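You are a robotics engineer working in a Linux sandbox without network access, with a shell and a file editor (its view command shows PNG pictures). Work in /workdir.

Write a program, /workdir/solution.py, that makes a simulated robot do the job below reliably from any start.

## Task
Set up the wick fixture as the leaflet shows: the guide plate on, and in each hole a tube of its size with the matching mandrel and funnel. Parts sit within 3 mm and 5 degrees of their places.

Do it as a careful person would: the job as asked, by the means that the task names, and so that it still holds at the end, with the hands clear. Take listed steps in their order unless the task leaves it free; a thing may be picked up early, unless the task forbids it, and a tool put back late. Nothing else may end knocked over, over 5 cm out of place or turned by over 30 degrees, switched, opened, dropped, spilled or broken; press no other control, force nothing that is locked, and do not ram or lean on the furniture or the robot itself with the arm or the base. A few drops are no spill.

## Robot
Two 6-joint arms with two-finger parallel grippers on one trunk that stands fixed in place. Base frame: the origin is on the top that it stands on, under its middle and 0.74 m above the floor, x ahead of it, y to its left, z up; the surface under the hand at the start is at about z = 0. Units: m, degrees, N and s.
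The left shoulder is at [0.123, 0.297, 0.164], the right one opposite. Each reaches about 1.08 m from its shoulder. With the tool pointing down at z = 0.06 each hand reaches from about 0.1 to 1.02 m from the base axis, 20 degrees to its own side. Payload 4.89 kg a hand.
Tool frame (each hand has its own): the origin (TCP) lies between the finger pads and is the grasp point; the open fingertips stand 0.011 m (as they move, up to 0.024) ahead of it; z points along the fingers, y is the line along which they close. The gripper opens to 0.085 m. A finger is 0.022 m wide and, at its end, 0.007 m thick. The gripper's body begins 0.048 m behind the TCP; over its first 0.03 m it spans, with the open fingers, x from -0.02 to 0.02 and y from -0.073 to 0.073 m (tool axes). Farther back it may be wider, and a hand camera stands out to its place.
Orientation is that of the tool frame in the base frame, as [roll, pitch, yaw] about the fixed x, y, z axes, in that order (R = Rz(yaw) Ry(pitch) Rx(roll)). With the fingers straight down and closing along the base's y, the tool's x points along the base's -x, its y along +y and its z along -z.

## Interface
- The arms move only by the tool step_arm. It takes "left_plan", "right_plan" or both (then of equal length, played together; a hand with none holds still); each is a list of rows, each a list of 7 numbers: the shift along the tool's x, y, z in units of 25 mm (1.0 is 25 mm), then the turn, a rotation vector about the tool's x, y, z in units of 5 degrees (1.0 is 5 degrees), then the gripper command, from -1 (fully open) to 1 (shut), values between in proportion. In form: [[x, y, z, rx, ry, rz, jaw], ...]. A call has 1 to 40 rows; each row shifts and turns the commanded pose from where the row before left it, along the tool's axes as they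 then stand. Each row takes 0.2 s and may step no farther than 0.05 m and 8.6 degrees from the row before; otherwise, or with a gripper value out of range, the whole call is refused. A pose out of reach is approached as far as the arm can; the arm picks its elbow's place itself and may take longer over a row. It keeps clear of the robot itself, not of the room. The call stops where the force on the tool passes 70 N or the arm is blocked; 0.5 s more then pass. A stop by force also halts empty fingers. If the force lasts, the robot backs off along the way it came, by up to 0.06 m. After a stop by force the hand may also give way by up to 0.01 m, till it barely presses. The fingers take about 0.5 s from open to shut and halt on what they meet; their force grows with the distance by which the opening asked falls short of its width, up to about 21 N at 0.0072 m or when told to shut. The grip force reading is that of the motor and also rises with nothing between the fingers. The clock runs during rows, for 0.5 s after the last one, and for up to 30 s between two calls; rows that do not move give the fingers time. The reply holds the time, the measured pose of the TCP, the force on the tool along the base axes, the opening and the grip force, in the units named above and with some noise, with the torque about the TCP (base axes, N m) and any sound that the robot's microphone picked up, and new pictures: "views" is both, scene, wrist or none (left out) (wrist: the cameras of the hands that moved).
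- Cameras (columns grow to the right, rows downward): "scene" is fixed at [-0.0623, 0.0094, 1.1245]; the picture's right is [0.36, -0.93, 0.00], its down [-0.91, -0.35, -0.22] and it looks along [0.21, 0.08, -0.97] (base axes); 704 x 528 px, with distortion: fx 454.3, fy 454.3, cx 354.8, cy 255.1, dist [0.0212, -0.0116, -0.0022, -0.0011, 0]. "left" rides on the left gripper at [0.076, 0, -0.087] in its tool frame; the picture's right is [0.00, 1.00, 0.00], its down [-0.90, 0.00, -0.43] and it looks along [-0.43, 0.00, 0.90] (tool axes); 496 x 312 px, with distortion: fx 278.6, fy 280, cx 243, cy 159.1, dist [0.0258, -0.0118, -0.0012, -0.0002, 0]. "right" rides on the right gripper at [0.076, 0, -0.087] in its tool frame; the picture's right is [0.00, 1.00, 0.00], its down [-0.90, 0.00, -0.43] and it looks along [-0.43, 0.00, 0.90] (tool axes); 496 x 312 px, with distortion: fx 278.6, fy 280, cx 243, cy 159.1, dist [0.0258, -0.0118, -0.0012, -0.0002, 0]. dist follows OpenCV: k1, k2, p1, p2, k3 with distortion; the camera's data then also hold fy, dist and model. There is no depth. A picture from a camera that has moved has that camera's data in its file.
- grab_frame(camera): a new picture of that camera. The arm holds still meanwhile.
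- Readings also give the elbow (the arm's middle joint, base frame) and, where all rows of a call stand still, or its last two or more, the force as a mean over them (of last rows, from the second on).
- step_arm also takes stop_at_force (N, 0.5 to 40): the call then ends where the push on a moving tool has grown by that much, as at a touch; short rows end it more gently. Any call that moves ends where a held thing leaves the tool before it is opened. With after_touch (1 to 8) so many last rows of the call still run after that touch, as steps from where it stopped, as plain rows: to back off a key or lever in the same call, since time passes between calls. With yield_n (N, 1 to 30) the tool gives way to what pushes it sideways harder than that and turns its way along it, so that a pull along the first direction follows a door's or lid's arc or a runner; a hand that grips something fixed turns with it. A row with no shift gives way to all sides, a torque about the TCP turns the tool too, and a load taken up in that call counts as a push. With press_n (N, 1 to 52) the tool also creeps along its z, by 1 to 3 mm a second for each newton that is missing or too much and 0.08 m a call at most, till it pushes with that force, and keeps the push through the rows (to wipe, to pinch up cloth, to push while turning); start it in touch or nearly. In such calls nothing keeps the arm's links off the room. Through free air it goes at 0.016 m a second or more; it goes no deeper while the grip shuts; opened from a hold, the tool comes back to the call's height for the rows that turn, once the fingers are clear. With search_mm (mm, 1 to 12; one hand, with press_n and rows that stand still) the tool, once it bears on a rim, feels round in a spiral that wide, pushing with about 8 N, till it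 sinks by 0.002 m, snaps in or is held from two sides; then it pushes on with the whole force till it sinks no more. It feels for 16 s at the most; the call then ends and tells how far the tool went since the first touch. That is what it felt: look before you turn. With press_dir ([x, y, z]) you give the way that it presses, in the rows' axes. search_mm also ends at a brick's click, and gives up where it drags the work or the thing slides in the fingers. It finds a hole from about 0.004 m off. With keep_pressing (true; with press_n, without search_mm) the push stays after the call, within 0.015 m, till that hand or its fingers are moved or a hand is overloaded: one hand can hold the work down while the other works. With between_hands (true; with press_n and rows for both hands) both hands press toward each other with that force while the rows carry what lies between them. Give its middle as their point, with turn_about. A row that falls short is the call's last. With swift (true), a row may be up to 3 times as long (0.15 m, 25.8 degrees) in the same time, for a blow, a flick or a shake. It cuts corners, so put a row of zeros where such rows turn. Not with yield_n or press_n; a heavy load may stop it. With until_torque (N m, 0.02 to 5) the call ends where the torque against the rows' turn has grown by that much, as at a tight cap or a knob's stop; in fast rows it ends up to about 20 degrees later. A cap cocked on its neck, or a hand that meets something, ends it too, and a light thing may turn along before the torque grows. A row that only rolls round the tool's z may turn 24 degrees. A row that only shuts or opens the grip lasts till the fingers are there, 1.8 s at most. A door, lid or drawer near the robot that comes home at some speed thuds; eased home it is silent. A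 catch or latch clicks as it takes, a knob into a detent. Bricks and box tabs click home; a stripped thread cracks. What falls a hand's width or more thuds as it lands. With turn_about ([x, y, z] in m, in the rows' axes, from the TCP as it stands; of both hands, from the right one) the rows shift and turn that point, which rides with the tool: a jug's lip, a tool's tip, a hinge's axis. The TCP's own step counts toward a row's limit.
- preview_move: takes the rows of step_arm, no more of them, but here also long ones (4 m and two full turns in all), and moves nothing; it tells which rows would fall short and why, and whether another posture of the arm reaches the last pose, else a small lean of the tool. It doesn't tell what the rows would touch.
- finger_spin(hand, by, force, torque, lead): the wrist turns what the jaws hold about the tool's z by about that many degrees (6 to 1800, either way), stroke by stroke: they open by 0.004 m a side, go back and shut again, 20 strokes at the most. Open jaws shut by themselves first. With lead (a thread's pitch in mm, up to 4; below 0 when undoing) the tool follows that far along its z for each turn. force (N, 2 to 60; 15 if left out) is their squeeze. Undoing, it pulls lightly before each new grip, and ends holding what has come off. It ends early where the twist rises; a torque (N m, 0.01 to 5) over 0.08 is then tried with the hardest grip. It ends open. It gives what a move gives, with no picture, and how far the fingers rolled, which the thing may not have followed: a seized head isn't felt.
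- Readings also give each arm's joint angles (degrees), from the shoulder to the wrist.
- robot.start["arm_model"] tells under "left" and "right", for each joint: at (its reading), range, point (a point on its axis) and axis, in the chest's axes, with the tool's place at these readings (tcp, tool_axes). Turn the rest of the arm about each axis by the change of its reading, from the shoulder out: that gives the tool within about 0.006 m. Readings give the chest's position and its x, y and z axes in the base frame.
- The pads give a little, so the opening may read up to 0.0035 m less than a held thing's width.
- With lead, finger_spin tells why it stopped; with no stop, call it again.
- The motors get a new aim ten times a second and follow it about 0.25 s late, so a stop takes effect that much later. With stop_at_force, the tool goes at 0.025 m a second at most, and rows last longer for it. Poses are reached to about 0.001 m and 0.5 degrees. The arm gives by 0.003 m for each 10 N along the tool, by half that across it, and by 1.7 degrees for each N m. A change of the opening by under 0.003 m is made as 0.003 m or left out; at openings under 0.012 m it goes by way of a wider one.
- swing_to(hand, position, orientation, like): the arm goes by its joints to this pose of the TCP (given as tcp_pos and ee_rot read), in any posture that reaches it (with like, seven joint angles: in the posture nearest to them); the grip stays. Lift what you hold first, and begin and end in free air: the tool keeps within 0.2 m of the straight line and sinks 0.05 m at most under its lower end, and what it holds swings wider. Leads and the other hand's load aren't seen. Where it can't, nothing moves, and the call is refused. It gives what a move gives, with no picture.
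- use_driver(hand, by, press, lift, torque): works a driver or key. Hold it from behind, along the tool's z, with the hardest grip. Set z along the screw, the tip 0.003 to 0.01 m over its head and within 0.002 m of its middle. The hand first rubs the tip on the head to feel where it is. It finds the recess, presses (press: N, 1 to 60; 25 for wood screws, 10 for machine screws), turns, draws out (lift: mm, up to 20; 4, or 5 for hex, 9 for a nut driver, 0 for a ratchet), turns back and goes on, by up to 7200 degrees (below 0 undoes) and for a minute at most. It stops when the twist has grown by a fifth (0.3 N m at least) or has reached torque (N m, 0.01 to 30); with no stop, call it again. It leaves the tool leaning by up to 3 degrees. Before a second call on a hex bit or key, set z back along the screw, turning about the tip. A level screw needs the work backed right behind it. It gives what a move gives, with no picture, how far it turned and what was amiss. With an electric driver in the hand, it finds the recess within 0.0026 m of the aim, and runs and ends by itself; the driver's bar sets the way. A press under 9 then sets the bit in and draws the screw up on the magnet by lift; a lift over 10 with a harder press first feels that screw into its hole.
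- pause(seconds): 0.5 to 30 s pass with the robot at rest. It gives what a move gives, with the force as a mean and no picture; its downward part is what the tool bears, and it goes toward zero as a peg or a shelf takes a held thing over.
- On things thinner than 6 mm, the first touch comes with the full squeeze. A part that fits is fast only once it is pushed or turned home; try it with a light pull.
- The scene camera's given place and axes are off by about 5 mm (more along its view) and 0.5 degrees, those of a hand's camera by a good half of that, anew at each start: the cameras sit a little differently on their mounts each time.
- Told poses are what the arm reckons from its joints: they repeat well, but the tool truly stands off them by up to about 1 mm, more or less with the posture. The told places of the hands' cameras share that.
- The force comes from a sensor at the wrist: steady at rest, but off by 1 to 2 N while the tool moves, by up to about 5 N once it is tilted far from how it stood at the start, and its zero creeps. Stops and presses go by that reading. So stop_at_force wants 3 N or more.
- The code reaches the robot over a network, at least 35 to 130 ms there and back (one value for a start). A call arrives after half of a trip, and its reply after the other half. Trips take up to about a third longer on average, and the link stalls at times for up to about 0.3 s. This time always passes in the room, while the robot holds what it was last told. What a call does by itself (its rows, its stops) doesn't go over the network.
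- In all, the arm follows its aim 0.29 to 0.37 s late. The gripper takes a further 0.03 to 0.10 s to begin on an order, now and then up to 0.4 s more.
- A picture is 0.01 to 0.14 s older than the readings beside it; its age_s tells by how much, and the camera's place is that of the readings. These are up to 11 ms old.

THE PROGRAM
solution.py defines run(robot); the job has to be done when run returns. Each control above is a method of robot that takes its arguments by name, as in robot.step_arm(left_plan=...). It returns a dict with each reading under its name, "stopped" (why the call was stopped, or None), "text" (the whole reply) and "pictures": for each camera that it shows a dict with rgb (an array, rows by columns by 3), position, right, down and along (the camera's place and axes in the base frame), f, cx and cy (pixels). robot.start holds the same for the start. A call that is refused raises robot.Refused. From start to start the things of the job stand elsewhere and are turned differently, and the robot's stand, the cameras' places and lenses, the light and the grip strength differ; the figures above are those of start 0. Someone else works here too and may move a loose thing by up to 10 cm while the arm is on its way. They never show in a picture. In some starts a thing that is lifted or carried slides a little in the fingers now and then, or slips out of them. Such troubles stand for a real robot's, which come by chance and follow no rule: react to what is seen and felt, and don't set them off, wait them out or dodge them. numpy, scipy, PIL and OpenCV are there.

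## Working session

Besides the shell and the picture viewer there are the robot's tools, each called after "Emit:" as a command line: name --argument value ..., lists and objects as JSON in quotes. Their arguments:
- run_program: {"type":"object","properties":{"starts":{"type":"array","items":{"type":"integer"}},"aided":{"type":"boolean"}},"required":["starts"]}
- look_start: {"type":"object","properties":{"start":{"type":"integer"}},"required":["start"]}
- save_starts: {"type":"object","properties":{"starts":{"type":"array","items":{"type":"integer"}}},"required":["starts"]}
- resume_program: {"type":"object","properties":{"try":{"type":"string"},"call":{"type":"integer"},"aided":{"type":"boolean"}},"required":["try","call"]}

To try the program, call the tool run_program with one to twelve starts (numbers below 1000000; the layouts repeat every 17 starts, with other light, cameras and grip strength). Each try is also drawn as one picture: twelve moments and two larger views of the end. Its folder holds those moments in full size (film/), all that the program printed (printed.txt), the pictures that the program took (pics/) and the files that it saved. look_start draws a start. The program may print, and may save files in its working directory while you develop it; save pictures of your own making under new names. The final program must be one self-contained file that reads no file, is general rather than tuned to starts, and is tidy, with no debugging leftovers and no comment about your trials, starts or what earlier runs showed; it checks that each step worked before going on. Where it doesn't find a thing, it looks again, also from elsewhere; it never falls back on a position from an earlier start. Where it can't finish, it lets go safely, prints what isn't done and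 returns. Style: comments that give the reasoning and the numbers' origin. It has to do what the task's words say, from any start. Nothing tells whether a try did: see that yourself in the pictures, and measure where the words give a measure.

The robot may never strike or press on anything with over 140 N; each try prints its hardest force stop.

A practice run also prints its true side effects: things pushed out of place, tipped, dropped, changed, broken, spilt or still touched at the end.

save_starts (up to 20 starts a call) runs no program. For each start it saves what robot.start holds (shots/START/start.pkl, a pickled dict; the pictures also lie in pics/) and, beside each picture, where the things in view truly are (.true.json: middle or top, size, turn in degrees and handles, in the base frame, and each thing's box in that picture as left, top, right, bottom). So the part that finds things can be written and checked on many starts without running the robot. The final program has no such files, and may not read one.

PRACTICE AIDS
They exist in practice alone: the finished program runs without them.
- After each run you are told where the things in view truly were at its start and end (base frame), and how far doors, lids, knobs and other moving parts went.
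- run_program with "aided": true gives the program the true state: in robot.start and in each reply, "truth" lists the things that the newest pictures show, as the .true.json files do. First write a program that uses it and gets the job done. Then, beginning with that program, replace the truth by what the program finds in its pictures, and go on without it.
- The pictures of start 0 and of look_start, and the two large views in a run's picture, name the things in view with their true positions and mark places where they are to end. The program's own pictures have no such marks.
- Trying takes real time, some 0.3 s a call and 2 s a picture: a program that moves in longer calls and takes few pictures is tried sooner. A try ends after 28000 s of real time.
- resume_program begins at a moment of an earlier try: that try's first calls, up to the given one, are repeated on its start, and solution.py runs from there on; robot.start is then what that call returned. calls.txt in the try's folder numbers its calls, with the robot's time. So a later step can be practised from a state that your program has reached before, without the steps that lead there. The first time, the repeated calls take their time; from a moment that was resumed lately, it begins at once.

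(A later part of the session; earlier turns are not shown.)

View /workdir/tmp/end_134_135.png

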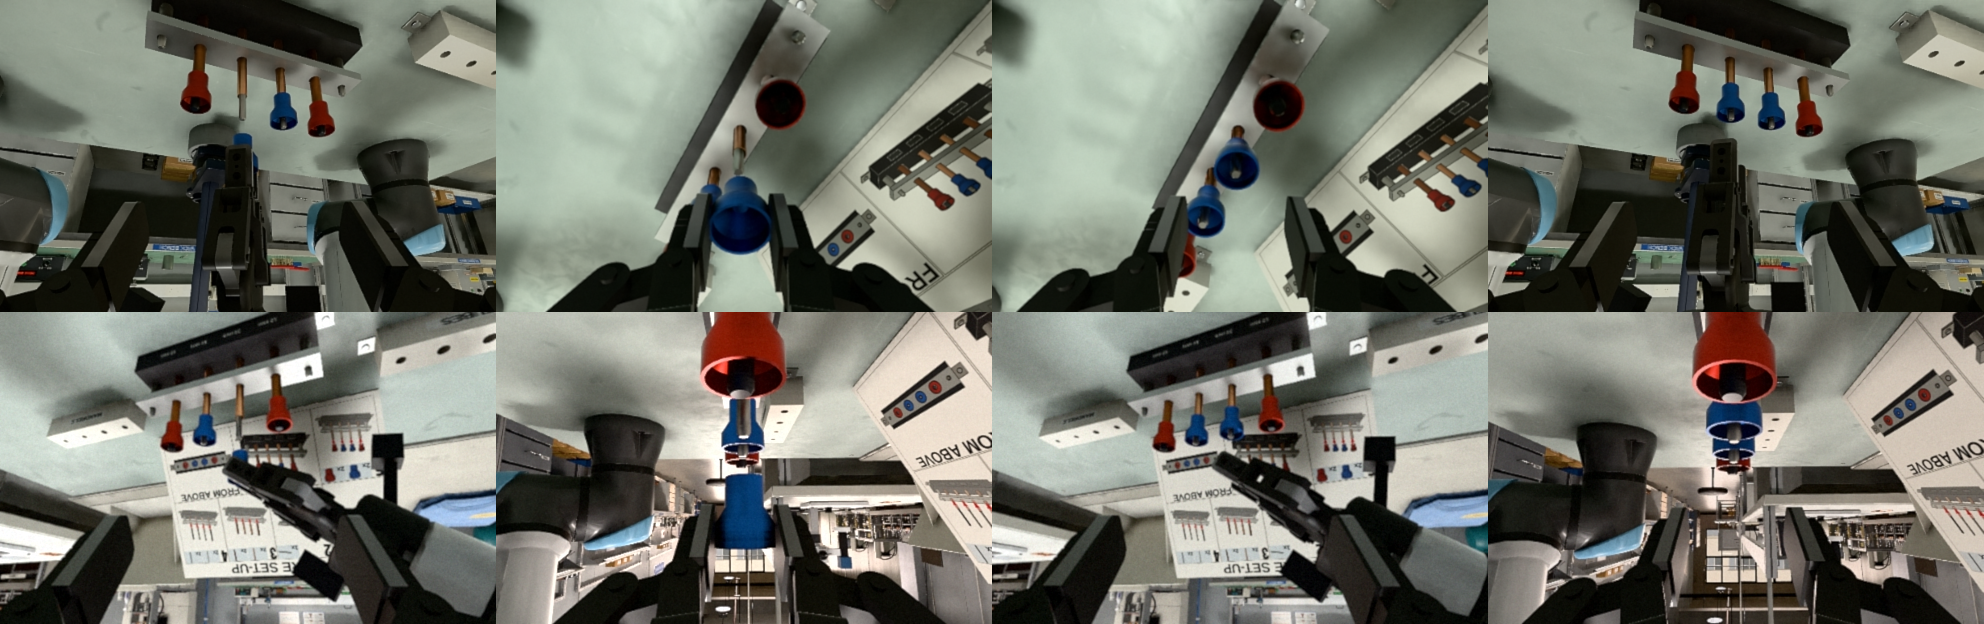

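Emit:
run_program --starts '[136,137,138,139,140,141,142,143,144,145]'

```text
start 136: the program ran to its end; ended at 719 s after 511 calls; force stops 0; side effects: none; picture: runs/057_start136/film.png
truly, at the start (base frame, m): guide plate middle [0.229, 0.441, 0.005], turned 104.0 degrees; wide copper tube middle [0.4, 0.472, 0.06], turned -90.0 degrees; thick mandrel middle [0.4, -0.043, 0.068], turned -90.0 degrees; wide funnel middle [0.26, 0.162, 0.016], turned 50.0 degrees; narrow copper tube middle [0.4, 0.517, 0.06], turned -90.0 degrees; thin mandrel middle [0.4, -0.134, 0.068], turned -90.0 degrees; narrow funnel middle [0.247, 0.22, 0.016], turned 139.0 degrees; narrow copper tube middle [0.4, 0.382, 0.06], turned -90.0 degrees; thin mandrel middle [0.401, -0.179, 0.068], turned -90.0 degrees; narrow funnel middle [0.091, -0.213, 0.016], turned 26.0 degrees; wide copper tube middle [0.4, 0.427, 0.06], turned -90.0 degrees; thick mandrel middle [0.4, -0.088, 0.068], turned -90.0 degrees; wide funnel middle [0.326, -0.076, 0.016], turned 112.0 degrees; wick leaflet middle [0.567, 0.169, 0.133], turned -83.0 degrees
truly, at the end (base frame, m): guide plate middle [0.34, 0.17, 0.067], turned -90.0 degrees; wide copper tube middle [0.34, 0.238, 0.063], turned -45.0 degrees; thick mandrel middle [0.339, 0.238, 0.082], turned -90.0 degrees; wide funnel middle [0.341, 0.103, 0.124], turned 116.0 degrees; narrow copper tube middle [0.34, 0.193, 0.063], turned -45.0 degrees; thin mandrel middle [0.34, 0.192, 0.083], turned -60.0 degrees; narrow funnel middle [0.34, 0.193, 0.124], turned 94.0 degrees; narrow copper tube middle [0.34, 0.147, 0.063], turned -132.0 degrees; thin mandrel middle [0.339, 0.148, 0.083], turned -56.0 degrees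; narrow funnel middle [0.34, 0.148, 0.124], turned 12.0 degrees; wide copper tube middle [0.34, 0.103, 0.063], turned 1.0 degrees; thick mandrel middle [0.341, 0.103, 0.083], turned -59.0 degrees; wide funnel middle [0.34, 0.238, 0.124], turned 65.0 degrees; wick leaflet middle [0.567, 0.169, 0.133], turned -83.0 degrees
narrow funnel: the narrow funnel has moved
The fixture is set up.

start 137: the program ran to its end; ended at 629 s after 446 calls; force stops 0; side effects: none; picture: runs/057_start137/film.png
truly, at the start (base frame, m): guide plate middle [0.173, 0.247, 0.005], turned 133.0 degrees; wide copper tube middle [0.4, 0.272, 0.06], turned -90.0 degrees; thick mandrel middle [0.4, -0.243, 0.068], turned -90.0 degrees; wide funnel middle [0.256, 0.042, 0.016], turned 47.0 degrees; narrow copper tube middle [0.4, 0.317, 0.06], turned -90.0 degrees; thin mandrel middle [0.4, -0.334, 0.068], turned -90.0 degrees; narrow copper tube middle [0.4, 0.182, 0.06], turned -90.0 degrees; thin mandrel middle [0.401, -0.379, 0.068], turned -90.0 degrees; narrow funnel middle [0.321, -0.408, 0.016], turned 20.0 degrees; wide copper tube middle [0.4, 0.227, 0.06], turned -90.0 degrees; thick mandrel middle [0.4, -0.288, 0.068], turned -90.0 degrees; wide funnel middle [0.579, -0.28, 0.016], turned -96.0 degrees; wick leaflet middle [0.573, 0.029, 0.133], turned -86.0 degrees; starter kit leaflet middle [0.901, -0.55, 0.133], turned 90.0 degrees
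truly, at the end (base frame, m): guide plate middle [0.34, -0.03, 0.067], turned -90.0 degrees; wide copper tube middle [0.34, 0.038, 0.063], turned -45.0 degrees; thick mandrel middle [0.34, 0.038, 0.082], turned -90.0 degrees; wide funnel middle [0.34, 0.038, 0.124], turned 92.0 degrees; narrow copper tube middle [0.34, -0.007, 0.063], turned -45.0 degrees; thin mandrel middle [0.339, -0.007, 0.083], turned -105.0 degrees; narrow funnel middle [0.34, -0.007, 0.124], turned 155.0 degrees; narrow copper tube middle [0.34, -0.053, 0.063], turned -135.0 degrees; thin mandrel middle [0.339, -0.052, 0.083], turned -105.0 degrees; narrow funnel middle [0.34, -0.052, 0.124], turned -40.0 degrees; wide copper tube middle [0.34, -0.097, 0.063], turned 0.0 degrees; thick mandrel middle [0.339, -0.098, 0.082], turned -105.0 degrees; wide funnel middle [0.339, -0.097, 0.124], turned -52.0 degrees
The fixture is set up.

start 138: the program ran to its end; ended at 792 s after 537 calls; force stops 0; side effects: none; picture: runs/057_start138/film.png
truly, at the start (base frame, m): guide plate middle [0.084, 0.185, 0.005], turned 77.0 degrees; wide copper tube middle [0.3, 0.323, 0.06], turned -90.0 degrees; thick mandrel middle [0.3, -0.192, 0.068], turned -90.0 degrees; wide funnel middle [0.196, -0.355, 0.016], turned 39.0 degrees; narrow copper tube middle [0.3, 0.367, 0.06], turned -90.0 degrees; thin mandrel middle [0.3, -0.284, 0.068], turned -90.0 degrees; narrow funnel middle [0.07, -0.048, 0.016], turned 49.0 degrees; narrow copper tube middle [0.3, 0.232, 0.06], turned -90.0 degrees; thin mandrel middle [0.301, -0.328, 0.068], turned -90.0 degrees; narrow funnel middle [0.441, -0.255, 0.016], turned 2.0 degrees; wide copper tube middle [0.3, 0.278, 0.06],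 turned -90.0 degrees; thick mandrel middle [0.3, -0.237, 0.068], turned -90.0 degrees; wide funnel middle [0.362, 0.09, 0.016], turned -138.0 degrees; wick leaflet middle [0.494, 0.02, 0.133], turned -90.0 degrees; starter kit leaflet middle [0.801, -0.5, 0.133], turned 90.0 degrees
truly, at the end (base frame, m): guide plate middle [0.24, 0.02, 0.067], turned 90.0 degrees; wide copper tube middle [0.24, 0.087, 0.063], turned -45.0 degrees; thick mandrel middle [0.24, 0.088, 0.082], turned -90.0 degrees; wide funnel middle [0.24, -0.047, 0.124], turned -19.0 degrees; narrow copper tube middle [0.24, 0.042, 0.063], turned -35.0 degrees; thin mandrel middle [0.24, 0.042, 0.083], turned -90.0 degrees; narrow funnel middle [0.241, -0.003, 0.124], turned -132.0 degrees; narrow copper tube middle [0.24, -0.003, 0.063], turned -135.0 degrees; thin mandrel middle [0.241, -0.004, 0.083], turned -90.0 degrees; narrow funnel middle [0.24, 0.043, 0.124], turned 30.0 degrees; wide copper tube middle [0.24, -0.048, 0.063], turned -90.0 degrees; thick mandrel middle [0.24, -0.047, 0.082], turned -90.0 degrees; wide funnel middle [0.24, 0.087, 0.124], turned -101.0 degrees
plate: the plate has moved
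plate: stopped in row 3 (left hand): the held thing left the tool; the commanded pose is now the measured one
The fixture is set up.

start 139: the program ran to its end; ended at 695 s after 471 calls; force stops 0; side effects: none; picture: runs/057_start139/film.png
truly, at the start (base frame, m): guide plate middle [0.053, 0.216, 0.005], turned 62.0 degrees; wide copper tube middle [0.35, 0.222, 0.06], turned -90.0 degrees; thick mandrel middle [0.35, -0.293, 0.068], turned -90.0 degrees; wide funnel middle [0.382, -0.162, 0.016], turned -44.0 degrees; thin mandrel middle [0.35, -0.384, 0.068], turned -90.0 degrees; narrow copper tube middle [0.35, 0.132, 0.06], turned -90.0 degrees; thin mandrel middle [0.351, -0.428, 0.068], turned -90.0 degrees; narrow funnel middle [0.04, -0.181, 0.016], turned -19.0 degrees; wide copper tube middle [0.35, 0.177, 0.06], turned -90.0 degrees; thick mandrel middle [0.35, -0.338, 0.068], turned -90.0 degrees; wide funnel middle [0.159, -0.06, 0.016], turned 175.0 degrees; wick leaflet middle [0.533, 0.01, 0.133], turned -90.0 degrees
truly, at the end (base frame, m): guide plate middle [0.29, -0.08, 0.067], turned 90.0 degrees; wide copper tube middle [0.29, -0.012, 0.063], turned -45.0 degrees; thick mandrel middle [0.291, -0.012, 0.083], turned -95.0 degrees; wide funnel middle [0.29, -0.012, 0.124], turned -28.0 degrees; narrow copper tube middle [0.29, -0.058, 0.063], turned -45.0 degrees; thin mandrel middle [0.29, -0.058, 0.083], turned -120.0 degrees; narrow funnel middle [0.29, -0.102, 0.124], turned 12.0 degrees; narrow copper tube middle [0.29, -0.102, 0.063], turned -135.0 degrees; narrow funnel middle [0.29, -0.058, 0.124], turned -78.0 degrees; wide copper tube middle [0.29, -0.147, 0.063], turned 0.0 degrees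; thick mandrel middle [0.289, -0.147, 0.082], turned -120.0 degrees; wide funnel middle [0.289, -0.147, 0.124], turned -138.0 degrees
The fixture is set up.

start 140: the program ran to its end; ended at 649 s after 451 calls; force stops 0; side effects: none; picture: runs/057_start140/film.png
truly, at the start (base frame, m): guide plate middle [0.209, 0.321, 0.005], turned -83.0 degrees; wide copper tube middle [0.35, 0.372, 0.06], turned -90.0 degrees; thick mandrel middle [0.35, -0.143, 0.068], turned -90.0 degrees; wide funnel middle [0.264, -0.258, 0.016], turned -156.0 degrees; narrow copper tube middle [0.35, 0.417, 0.06], turned -90.0 degrees; thin mandrel middle [0.35, -0.234, 0.068], turned -90.0 degrees; narrow funnel middle [0.103, 0.117, 0.016], turned 60.0 degrees; narrow copper tube middle [0.35, 0.282, 0.06], turned -90.0 degrees; thin mandrel middle [0.351, -0.278, 0.068], turned -90.0 degrees; narrow funnel middle [0.31, -0.362, 0.016], turned 70.0 degrees; wide copper tube middle [0.35, 0.327, 0.06], turned -90.0 degrees; thick mandrel middle [0.35, -0.188, 0.068], turned -90.0 degrees; wide funnel middle [0.215, 0.013, 0.016], turned 120.0 degrees; wick leaflet middle [0.518, 0.079, 0.133], turned -95.0 degrees
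truly, at the end (base frame, m): guide plate middle [0.29, 0.07, 0.067], turned -90.0 degrees; wide copper tube middle [0.29, 0.138, 0.063], turned -135.0 degrees; thick mandrel middle [0.29, 0.137, 0.083], turned -90.0 degrees; wide funnel middle [0.29, 0.002, 0.124], turned -111.0 degrees; narrow copper tube middle [0.29, 0.092, 0.063], turned -135.0 degrees; thin mandrel middle [0.291, 0.093, 0.083], turned -120.0 degrees; narrow funnel middle [0.29, 0.047, 0.124], turned 120.0 degrees; narrow copper tube middle [0.29, 0.048, 0.063], turned -135.0 degrees; thin mandrel middle [0.289, 0.048, 0.083], turned -119.0 degrees; narrow funnel middle [0.29, 0.093, 0.124], turned 10.0 degrees; wide copper tube middle [0.29, 0.002, 0.063], turned -90.0 degrees; thick mandrel middle [0.29, 0.002, 0.083], turned -120.0 degrees; wide funnel middle [0.29, 0.137, 0.124], turned 135.0 degrees
The fixture is set up.

start 141: the program ran to its end; ended at 690 s after 462 calls; force stops 0; side effects: none; picture: runs/057_start141/film.png
truly, at the start (base frame, m): guide plate middle [0.49, 0.275, 0.005], turned 67.0 degrees; wide copper tube middle [0.4, 0.222, 0.06], turned -90.0 degrees; thick mandrel middle [0.4, -0.293, 0.068], turned -90.0 degrees; wide funnel middle [0.515, -0.442, 0.016], turned 10.0 degrees; narrow copper tube middle [0.4, 0.267, 0.06], turned -90.0 degrees; thin mandrel middle [0.4, -0.384, 0.068], turned -90.0 degrees; narrow funnel middle [0.16, -0.295, 0.016], turned -72.0 degrees; narrow copper tube middle [0.4, 0.132, 0.06], turned -90.0 degrees; thin mandrel middle [0.401, -0.429, 0.068], turned -90.0 degrees; narrow funnel middle [0.303, -0.309, 0.016], turned 162.0 degrees; wide copper tube middle [0.4, 0.177, 0.06], turned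 -90.0 degrees; thick mandrel middle [0.4, -0.338, 0.068], turned -90.0 degrees; wide funnel middle [0.41, 0.014, 0.016], turned 40.0 degrees; wick leaflet middle [0.576, -0.099, 0.133], turned -86.0 degrees
truly, at the end (base frame, m): guide plate middle [0.34, -0.08, 0.067], turned 90.0 degrees; wide copper tube middle [0.34, -0.012, 0.063], turned -135.0 degrees; thick mandrel middle [0.34, -0.011, 0.083], turned -90.0 degrees; wide funnel middle [0.338, -0.147, 0.124], turned 47.0 degrees; narrow copper tube middle [0.34, -0.058, 0.063], turned -45.0 degrees; thin mandrel middle [0.34, -0.058, 0.083], turned -75.0 degrees; narrow funnel middle [0.341, -0.103, 0.124], turned -43.0 degrees; narrow copper tube middle [0.34, -0.102, 0.063], turned -135.0 degrees; thin mandrel middle [0.341, -0.103, 0.083], turned -75.0 degrees; narrow funnel middle [0.34, -0.058, 0.124], turned -138.0 degrees; wide copper tube middle [0.34, -0.148, 0.063], turned 4.0 degrees; thick mandrel middle [0.339, -0.148, 0.083], turned -101.0 degrees; wide funnel middle [0.34, -0.012, 0.124], turned 99.0 degrees
The fixture is set up.

start 142: the program ran to its end; ended at 636 s after 456 calls; force stops 0; side effects: none; picture: runs/057_start142/film.png
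truly, at the start (base frame, m): guide plate middle [0.188, 0.098, 0.005], turned -97.0 degrees; wide copper tube middle [0.35, 0.272, 0.06], turned -90.0 degrees; thick mandrel middle [0.35, -0.243, 0.068], turned -90.0 degrees; wide funnel middle [0.127, -0.104, 0.016], turned -38.0 degrees; narrow copper tube middle [0.35, 0.317, 0.06], turned -90.0 degrees; thin mandrel middle [0.35, -0.334, 0.068], turned -90.0 degrees; narrow funnel middle [0.196, -0.096, 0.016], turned -33.0 degrees; narrow copper tube middle [0.35, 0.182, 0.06], turned -90.0 degrees; thin mandrel middle [0.351, -0.378, 0.068], turned -90.0 degrees; narrow funnel middle [0.249, -0.223, 0.016], turned -24.0 degrees; wide copper tube middle [0.35, 0.227, 0.06], turned -90.0 degrees; thick mandrel middle [0.35, -0.288, 0.068], turned -90.0 degrees; wide funnel middle [0.106, 0.009, 0.016], turned -107.0 degrees; wick leaflet middle [0.503, -0.071, 0.133], turned -96.0 degrees; starter kit leaflet middle [0.851, -0.55, 0.133], turned 90.0 degrees
truly, at the end (base frame, m): guide plate middle [0.29, -0.03, 0.067], turned -90.0 degrees; wide copper tube middle [0.29, 0.038, 0.063], turned -45.0 degrees; thick mandrel middle [0.29, 0.037, 0.083], turned -90.0 degrees; wide funnel middle [0.29, 0.038, 0.124], turned -82.0 degrees; narrow copper tube middle [0.29, -0.008, 0.063], turned -45.0 degrees; thin mandrel middle [0.289, -0.008, 0.083], turned -90.0 degrees; narrow funnel middle [0.29, -0.008, 0.124], turned -94.0 degrees; narrow copper tube middle [0.291, -0.053, 0.063], turned -135.0 degrees; thin mandrel middle [0.291, -0.052, 0.083], turned -90.0 degrees; narrow funnel middle [0.291, -0.052, 0.124], turned 36.0 degrees; wide copper tube middle [0.29, -0.098, 0.063], turned 0.0 degrees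; thick mandrel middle [0.289, -0.097, 0.082], turned -90.0 degrees; wide funnel middle [0.29, -0.097, 0.124], turned -152.0 degrees
The fixture is set up.

start 143: the program ran to its end; ended at 590 s after 446 calls; force stops 0; side effects: none; picture: runs/057_start143/film.png
truly, at the start (base frame, m): guide plate middle [0.142, 0.224, 0.005], turned 165.0 degrees; wide copper tube middle [0.4, 0.322, 0.06], turned -90.0 degrees; thick mandrel middle [0.4, -0.193, 0.068], turned -90.0 degrees; wide funnel middle [0.319, -0.234, 0.016], turned -177.0 degrees; narrow copper tube middle [0.4, 0.367, 0.06], turned -90.0 degrees; thin mandrel middle [0.4, -0.284, 0.068], turned -90.0 degrees; narrow funnel middle [0.401, -0.009, 0.016], turned 65.0 degrees; narrow copper tube middle [0.4, 0.232, 0.06], turned -90.0 degrees; thin mandrel middle [0.401, -0.329, 0.068], turned -90.0 degrees; narrow funnel middle [0.416, -0.443, 0.016], turned 32.0 degrees; wide copper tube middle [0.4, 0.277, 0.06], turned -90.0 degrees; thick mandrel middle [0.4, -0.238, 0.068], turned -90.0 degrees; wide funnel middle [0.108, -0.04, 0.016], turned -141.0 degrees; wick leaflet middle [0.55, 0.129, 0.133], turned -87.0 degrees
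truly, at the end (base frame, m): guide plate middle [0.34, 0.02, 0.067], turned -90.0 degrees; wide copper tube middle [0.34, 0.088, 0.063], turned -44.0 degrees; thick mandrel middle [0.34, 0.088, 0.082], turned -90.0 degrees; wide funnel middle [0.34, 0.088, 0.124], turned 137.0 degrees; narrow copper tube middle [0.34, 0.043, 0.063], turned -148.0 degrees; thin mandrel middle [0.339, 0.043, 0.083], turned -89.0 degrees; narrow funnel middle [0.34, 0.042, 0.124], turned -24.0 degrees; narrow copper tube middle [0.34, -0.003, 0.063], turned -135.0 degrees; thin mandrel middle [0.34, -0.003, 0.083], turned -90.0 degrees; narrow funnel middle [0.34, -0.003, 0.124], turned -26.0 degrees; wide copper tube middle [0.34, -0.047, 0.063], turned -1.0 degrees; thick mandrel middle [0.341, -0.048, 0.083], turned -91.0 degrees; wide funnel middle [0.34, -0.047, 0.124], turned 172.0 degrees
The fixture is set up.

start 144: the program ran to its end; ended at 673 s after 466 calls; force stops 0; side effects: none; picture: runs/057_start144/film.png
truly, at the start (base frame, m): guide plate middle [0.141, 0.161, 0.005], turned 91.0 degrees; wide copper tube middle [0.4, 0.272, 0.06], turned -90.0 degrees; thick mandrel middle [0.4, -0.243, 0.068], turned -90.0 degrees; wide funnel middle [0.414, -0.11, 0.016], turned -82.0 degrees; narrow copper tube middle [0.4, 0.317, 0.06], turned -90.0 degrees; thin mandrel middle [0.4, -0.334, 0.068], turned -90.0 degrees; narrow funnel middle [0.285, 0.163, 0.016], turned 98.0 degrees; narrow copper tube middle [0.4, 0.182, 0.06], turned -90.0 degrees; thin mandrel middle [0.401, -0.379, 0.068], turned -90.0 degrees; narrow funnel middle [0.243, -0.067, 0.016], turned -57.0 degrees; wide copper tube middle [0.4, 0.227, 0.06], turned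 -90.0 degrees; thick mandrel middle [0.4, -0.288, 0.068], turned -90.0 degrees; wide funnel middle [0.417, 0.029, 0.016], turned 84.0 degrees; wick leaflet middle [0.574, -0.082, 0.133], turned -96.0 degrees
truly, at the end (base frame, m): guide plate middle [0.34, -0.03, 0.067], turned 90.0 degrees; wide copper tube middle [0.34, 0.038, 0.063], turned -135.0 degrees; thick mandrel middle [0.34, 0.037, 0.082], turned -90.0 degrees; wide funnel middle [0.339, -0.098, 0.124], turned -64.0 degrees; narrow copper tube middle [0.34, -0.007, 0.063], turned -45.0 degrees; thin mandrel middle [0.34, -0.007, 0.083], turned -75.0 degrees; narrow funnel middle [0.34, -0.052, 0.124], turned 39.0 degrees; narrow copper tube middle [0.34, -0.052, 0.063], turned -135.0 degrees; thin mandrel middle [0.34, -0.052, 0.083], turned -105.0 degrees; narrow funnel middle [0.34, -0.007, 0.124], turned -132.0 degrees; wide copper tube middle [0.34, -0.097, 0.063], turned 2.0 degrees; thick mandrel middle [0.339, -0.097, 0.083], turned -75.0 degrees; wide funnel middle [0.34, 0.038, 0.124], turned 84.0 degrees
plate: stopped in row 5 (left hand): the held thing left the tool; the commanded pose is now the measured one
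The fixture is set up.

start 145: the program ran to its end; ended at 658 s after 441 calls; force stops 0; side effects: none; picture: runs/057_start145/film.png
truly, at the start (base frame, m): guide plate middle [0.05, 0.255, 0.005], turned -40.0 degrees; wide copper tube middle [0.25, 0.323, 0.06], turned -90.0 degrees; thick mandrel middle [0.25, -0.192, 0.068], turned -90.0 degrees; narrow copper tube middle [0.25, 0.367, 0.06], turned -90.0 degrees; thin mandrel middle [0.25, -0.284, 0.068], turned -90.0 degrees; narrow funnel middle [0.105, -0.039, 0.016], turned -125.0 degrees; narrow copper tube middle [0.25, 0.232, 0.06], turned -90.0 degrees; thin mandrel middle [0.251, -0.328, 0.068], turned -90.0 degrees; wide copper tube middle [0.25, 0.278, 0.06], turned -90.0 degrees; thick mandrel middle [0.25, -0.237, 0.068], turned -90.0 degrees; wide funnel middle [0.132, -0.151, 0.016], turned 161.0 degrees; wick leaflet middle [0.407, 0.117, 0.133], turned -91.0 degrees; starter kit leaflet middle [0.751, -0.5, 0.133], turned 90.0 degrees
truly, at the end (base frame, m): guide plate middle [0.19, 0.02, 0.067], turned -90.0 degrees; wide copper tube middle [0.19, 0.088, 0.063], turned -45.0 degrees; thick mandrel middle [0.19, 0.088, 0.082], turned -90.0 degrees; wide funnel middle [0.19, -0.048, 0.124], turned -160.0 degrees; narrow copper tube middle [0.191, 0.043, 0.063], turned 75.0 degrees; thin mandrel middle [0.191, 0.043, 0.083], turned -45.0 degrees; narrow funnel middle [0.19, -0.002, 0.124], turned -20.0 degrees; narrow copper tube middle [0.19, -0.002, 0.063], turned -135.0 degrees; thin mandrel middle [0.189, -0.002, 0.083], turned -45.0 degrees; narrow funnel middle [0.191, 0.043, 0.124], turned -33.0 degrees; wide copper tube middle [0.19, -0.047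, 0.063], turned -180.0 degrees; thick mandrel middle [0.19, -0.048, 0.082], turned -45.0 degrees; wide funnel middle [0.19, 0.088, 0.124], turned -155.0 degrees; starter kit leaflet middle [0.751, -0.5, 0.133], turned 90.0 degrees
The fixture is set up.
```

```bash
cd /workdir && python - <<'E'
from PIL import Image, ImageDraw
import glob
rows=[]
for s in (139,136,138,144):
    fs=sorted(glob.glob(f'runs/057_start{s}/pics/*.png'))[-2:]
    rows.append((s,[Image.open(f).convert('RGB') for f in fs]))
w,h=496,312
M=Image.new('RGB',(w*4,h*2))
for i,(s,ims) in enumerate(rows):
    for j,im in enumerate(ims):
        x,y=((i%2)*2+j)*w,(i//2)*h
        M.paste(im.resize((w,h)),(x,y)); ImageDraw.Draw(M).text((x+4,y+4),str(s),fill=(255,255,0))
M.save('tmp/end_057.png')
E
cmp solution.py runs/057_start145/solution.py && echo "final file = tested file"; grep -n -i 'start [0-9]\|trial\|earlier run\|dbg\|truth\|TODO\|pickle\|imwrite' solution.py; python -m pyflakes solution.py 2>&1 | head; awk 'length>120' solution.py | wc -l
```

```text
final file = tested file
python3.13: No module named pyflakes
0
```

View /workdir/tmp/end_057.png

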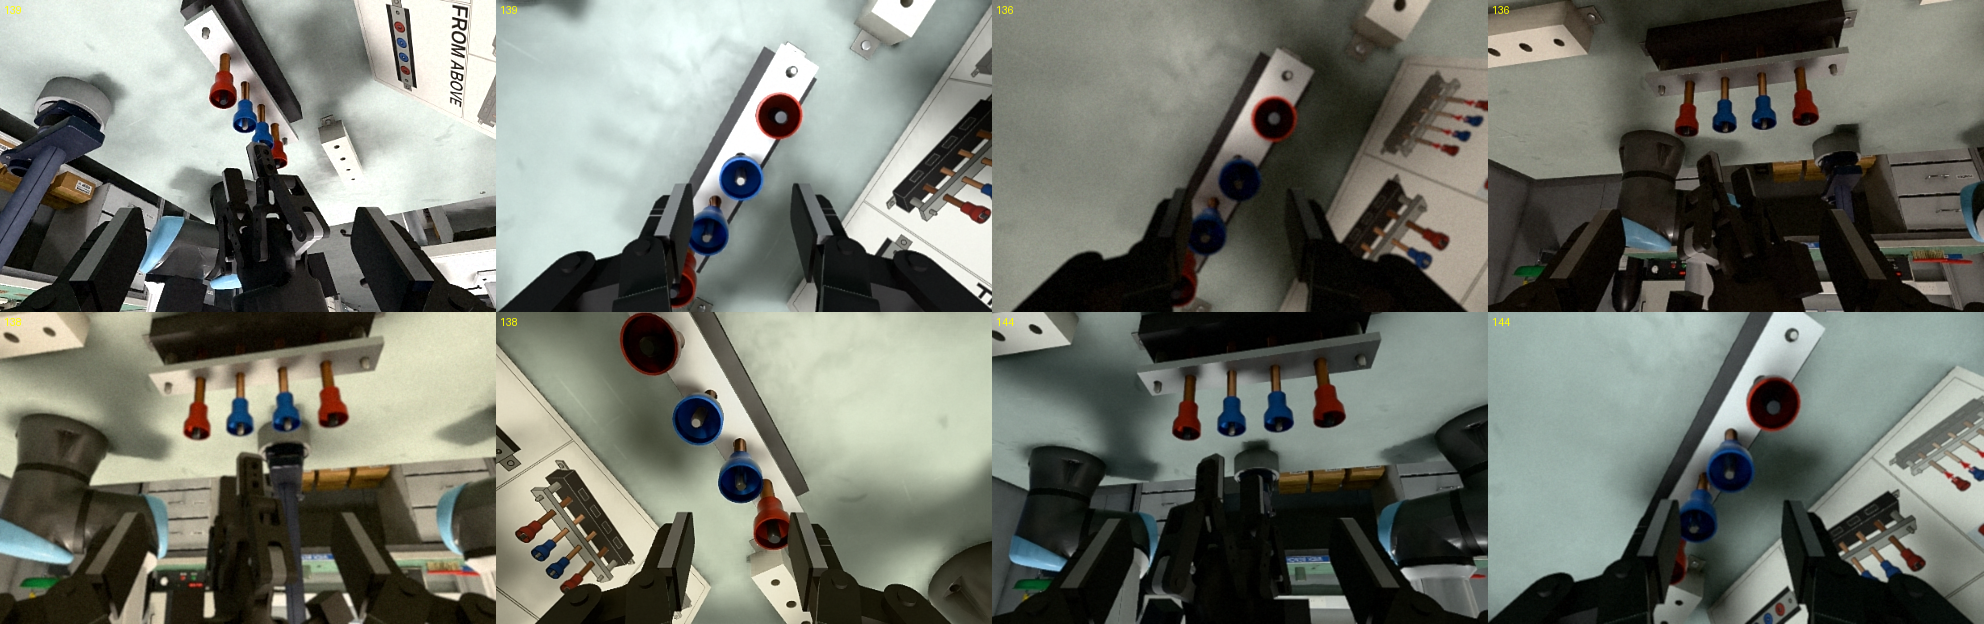

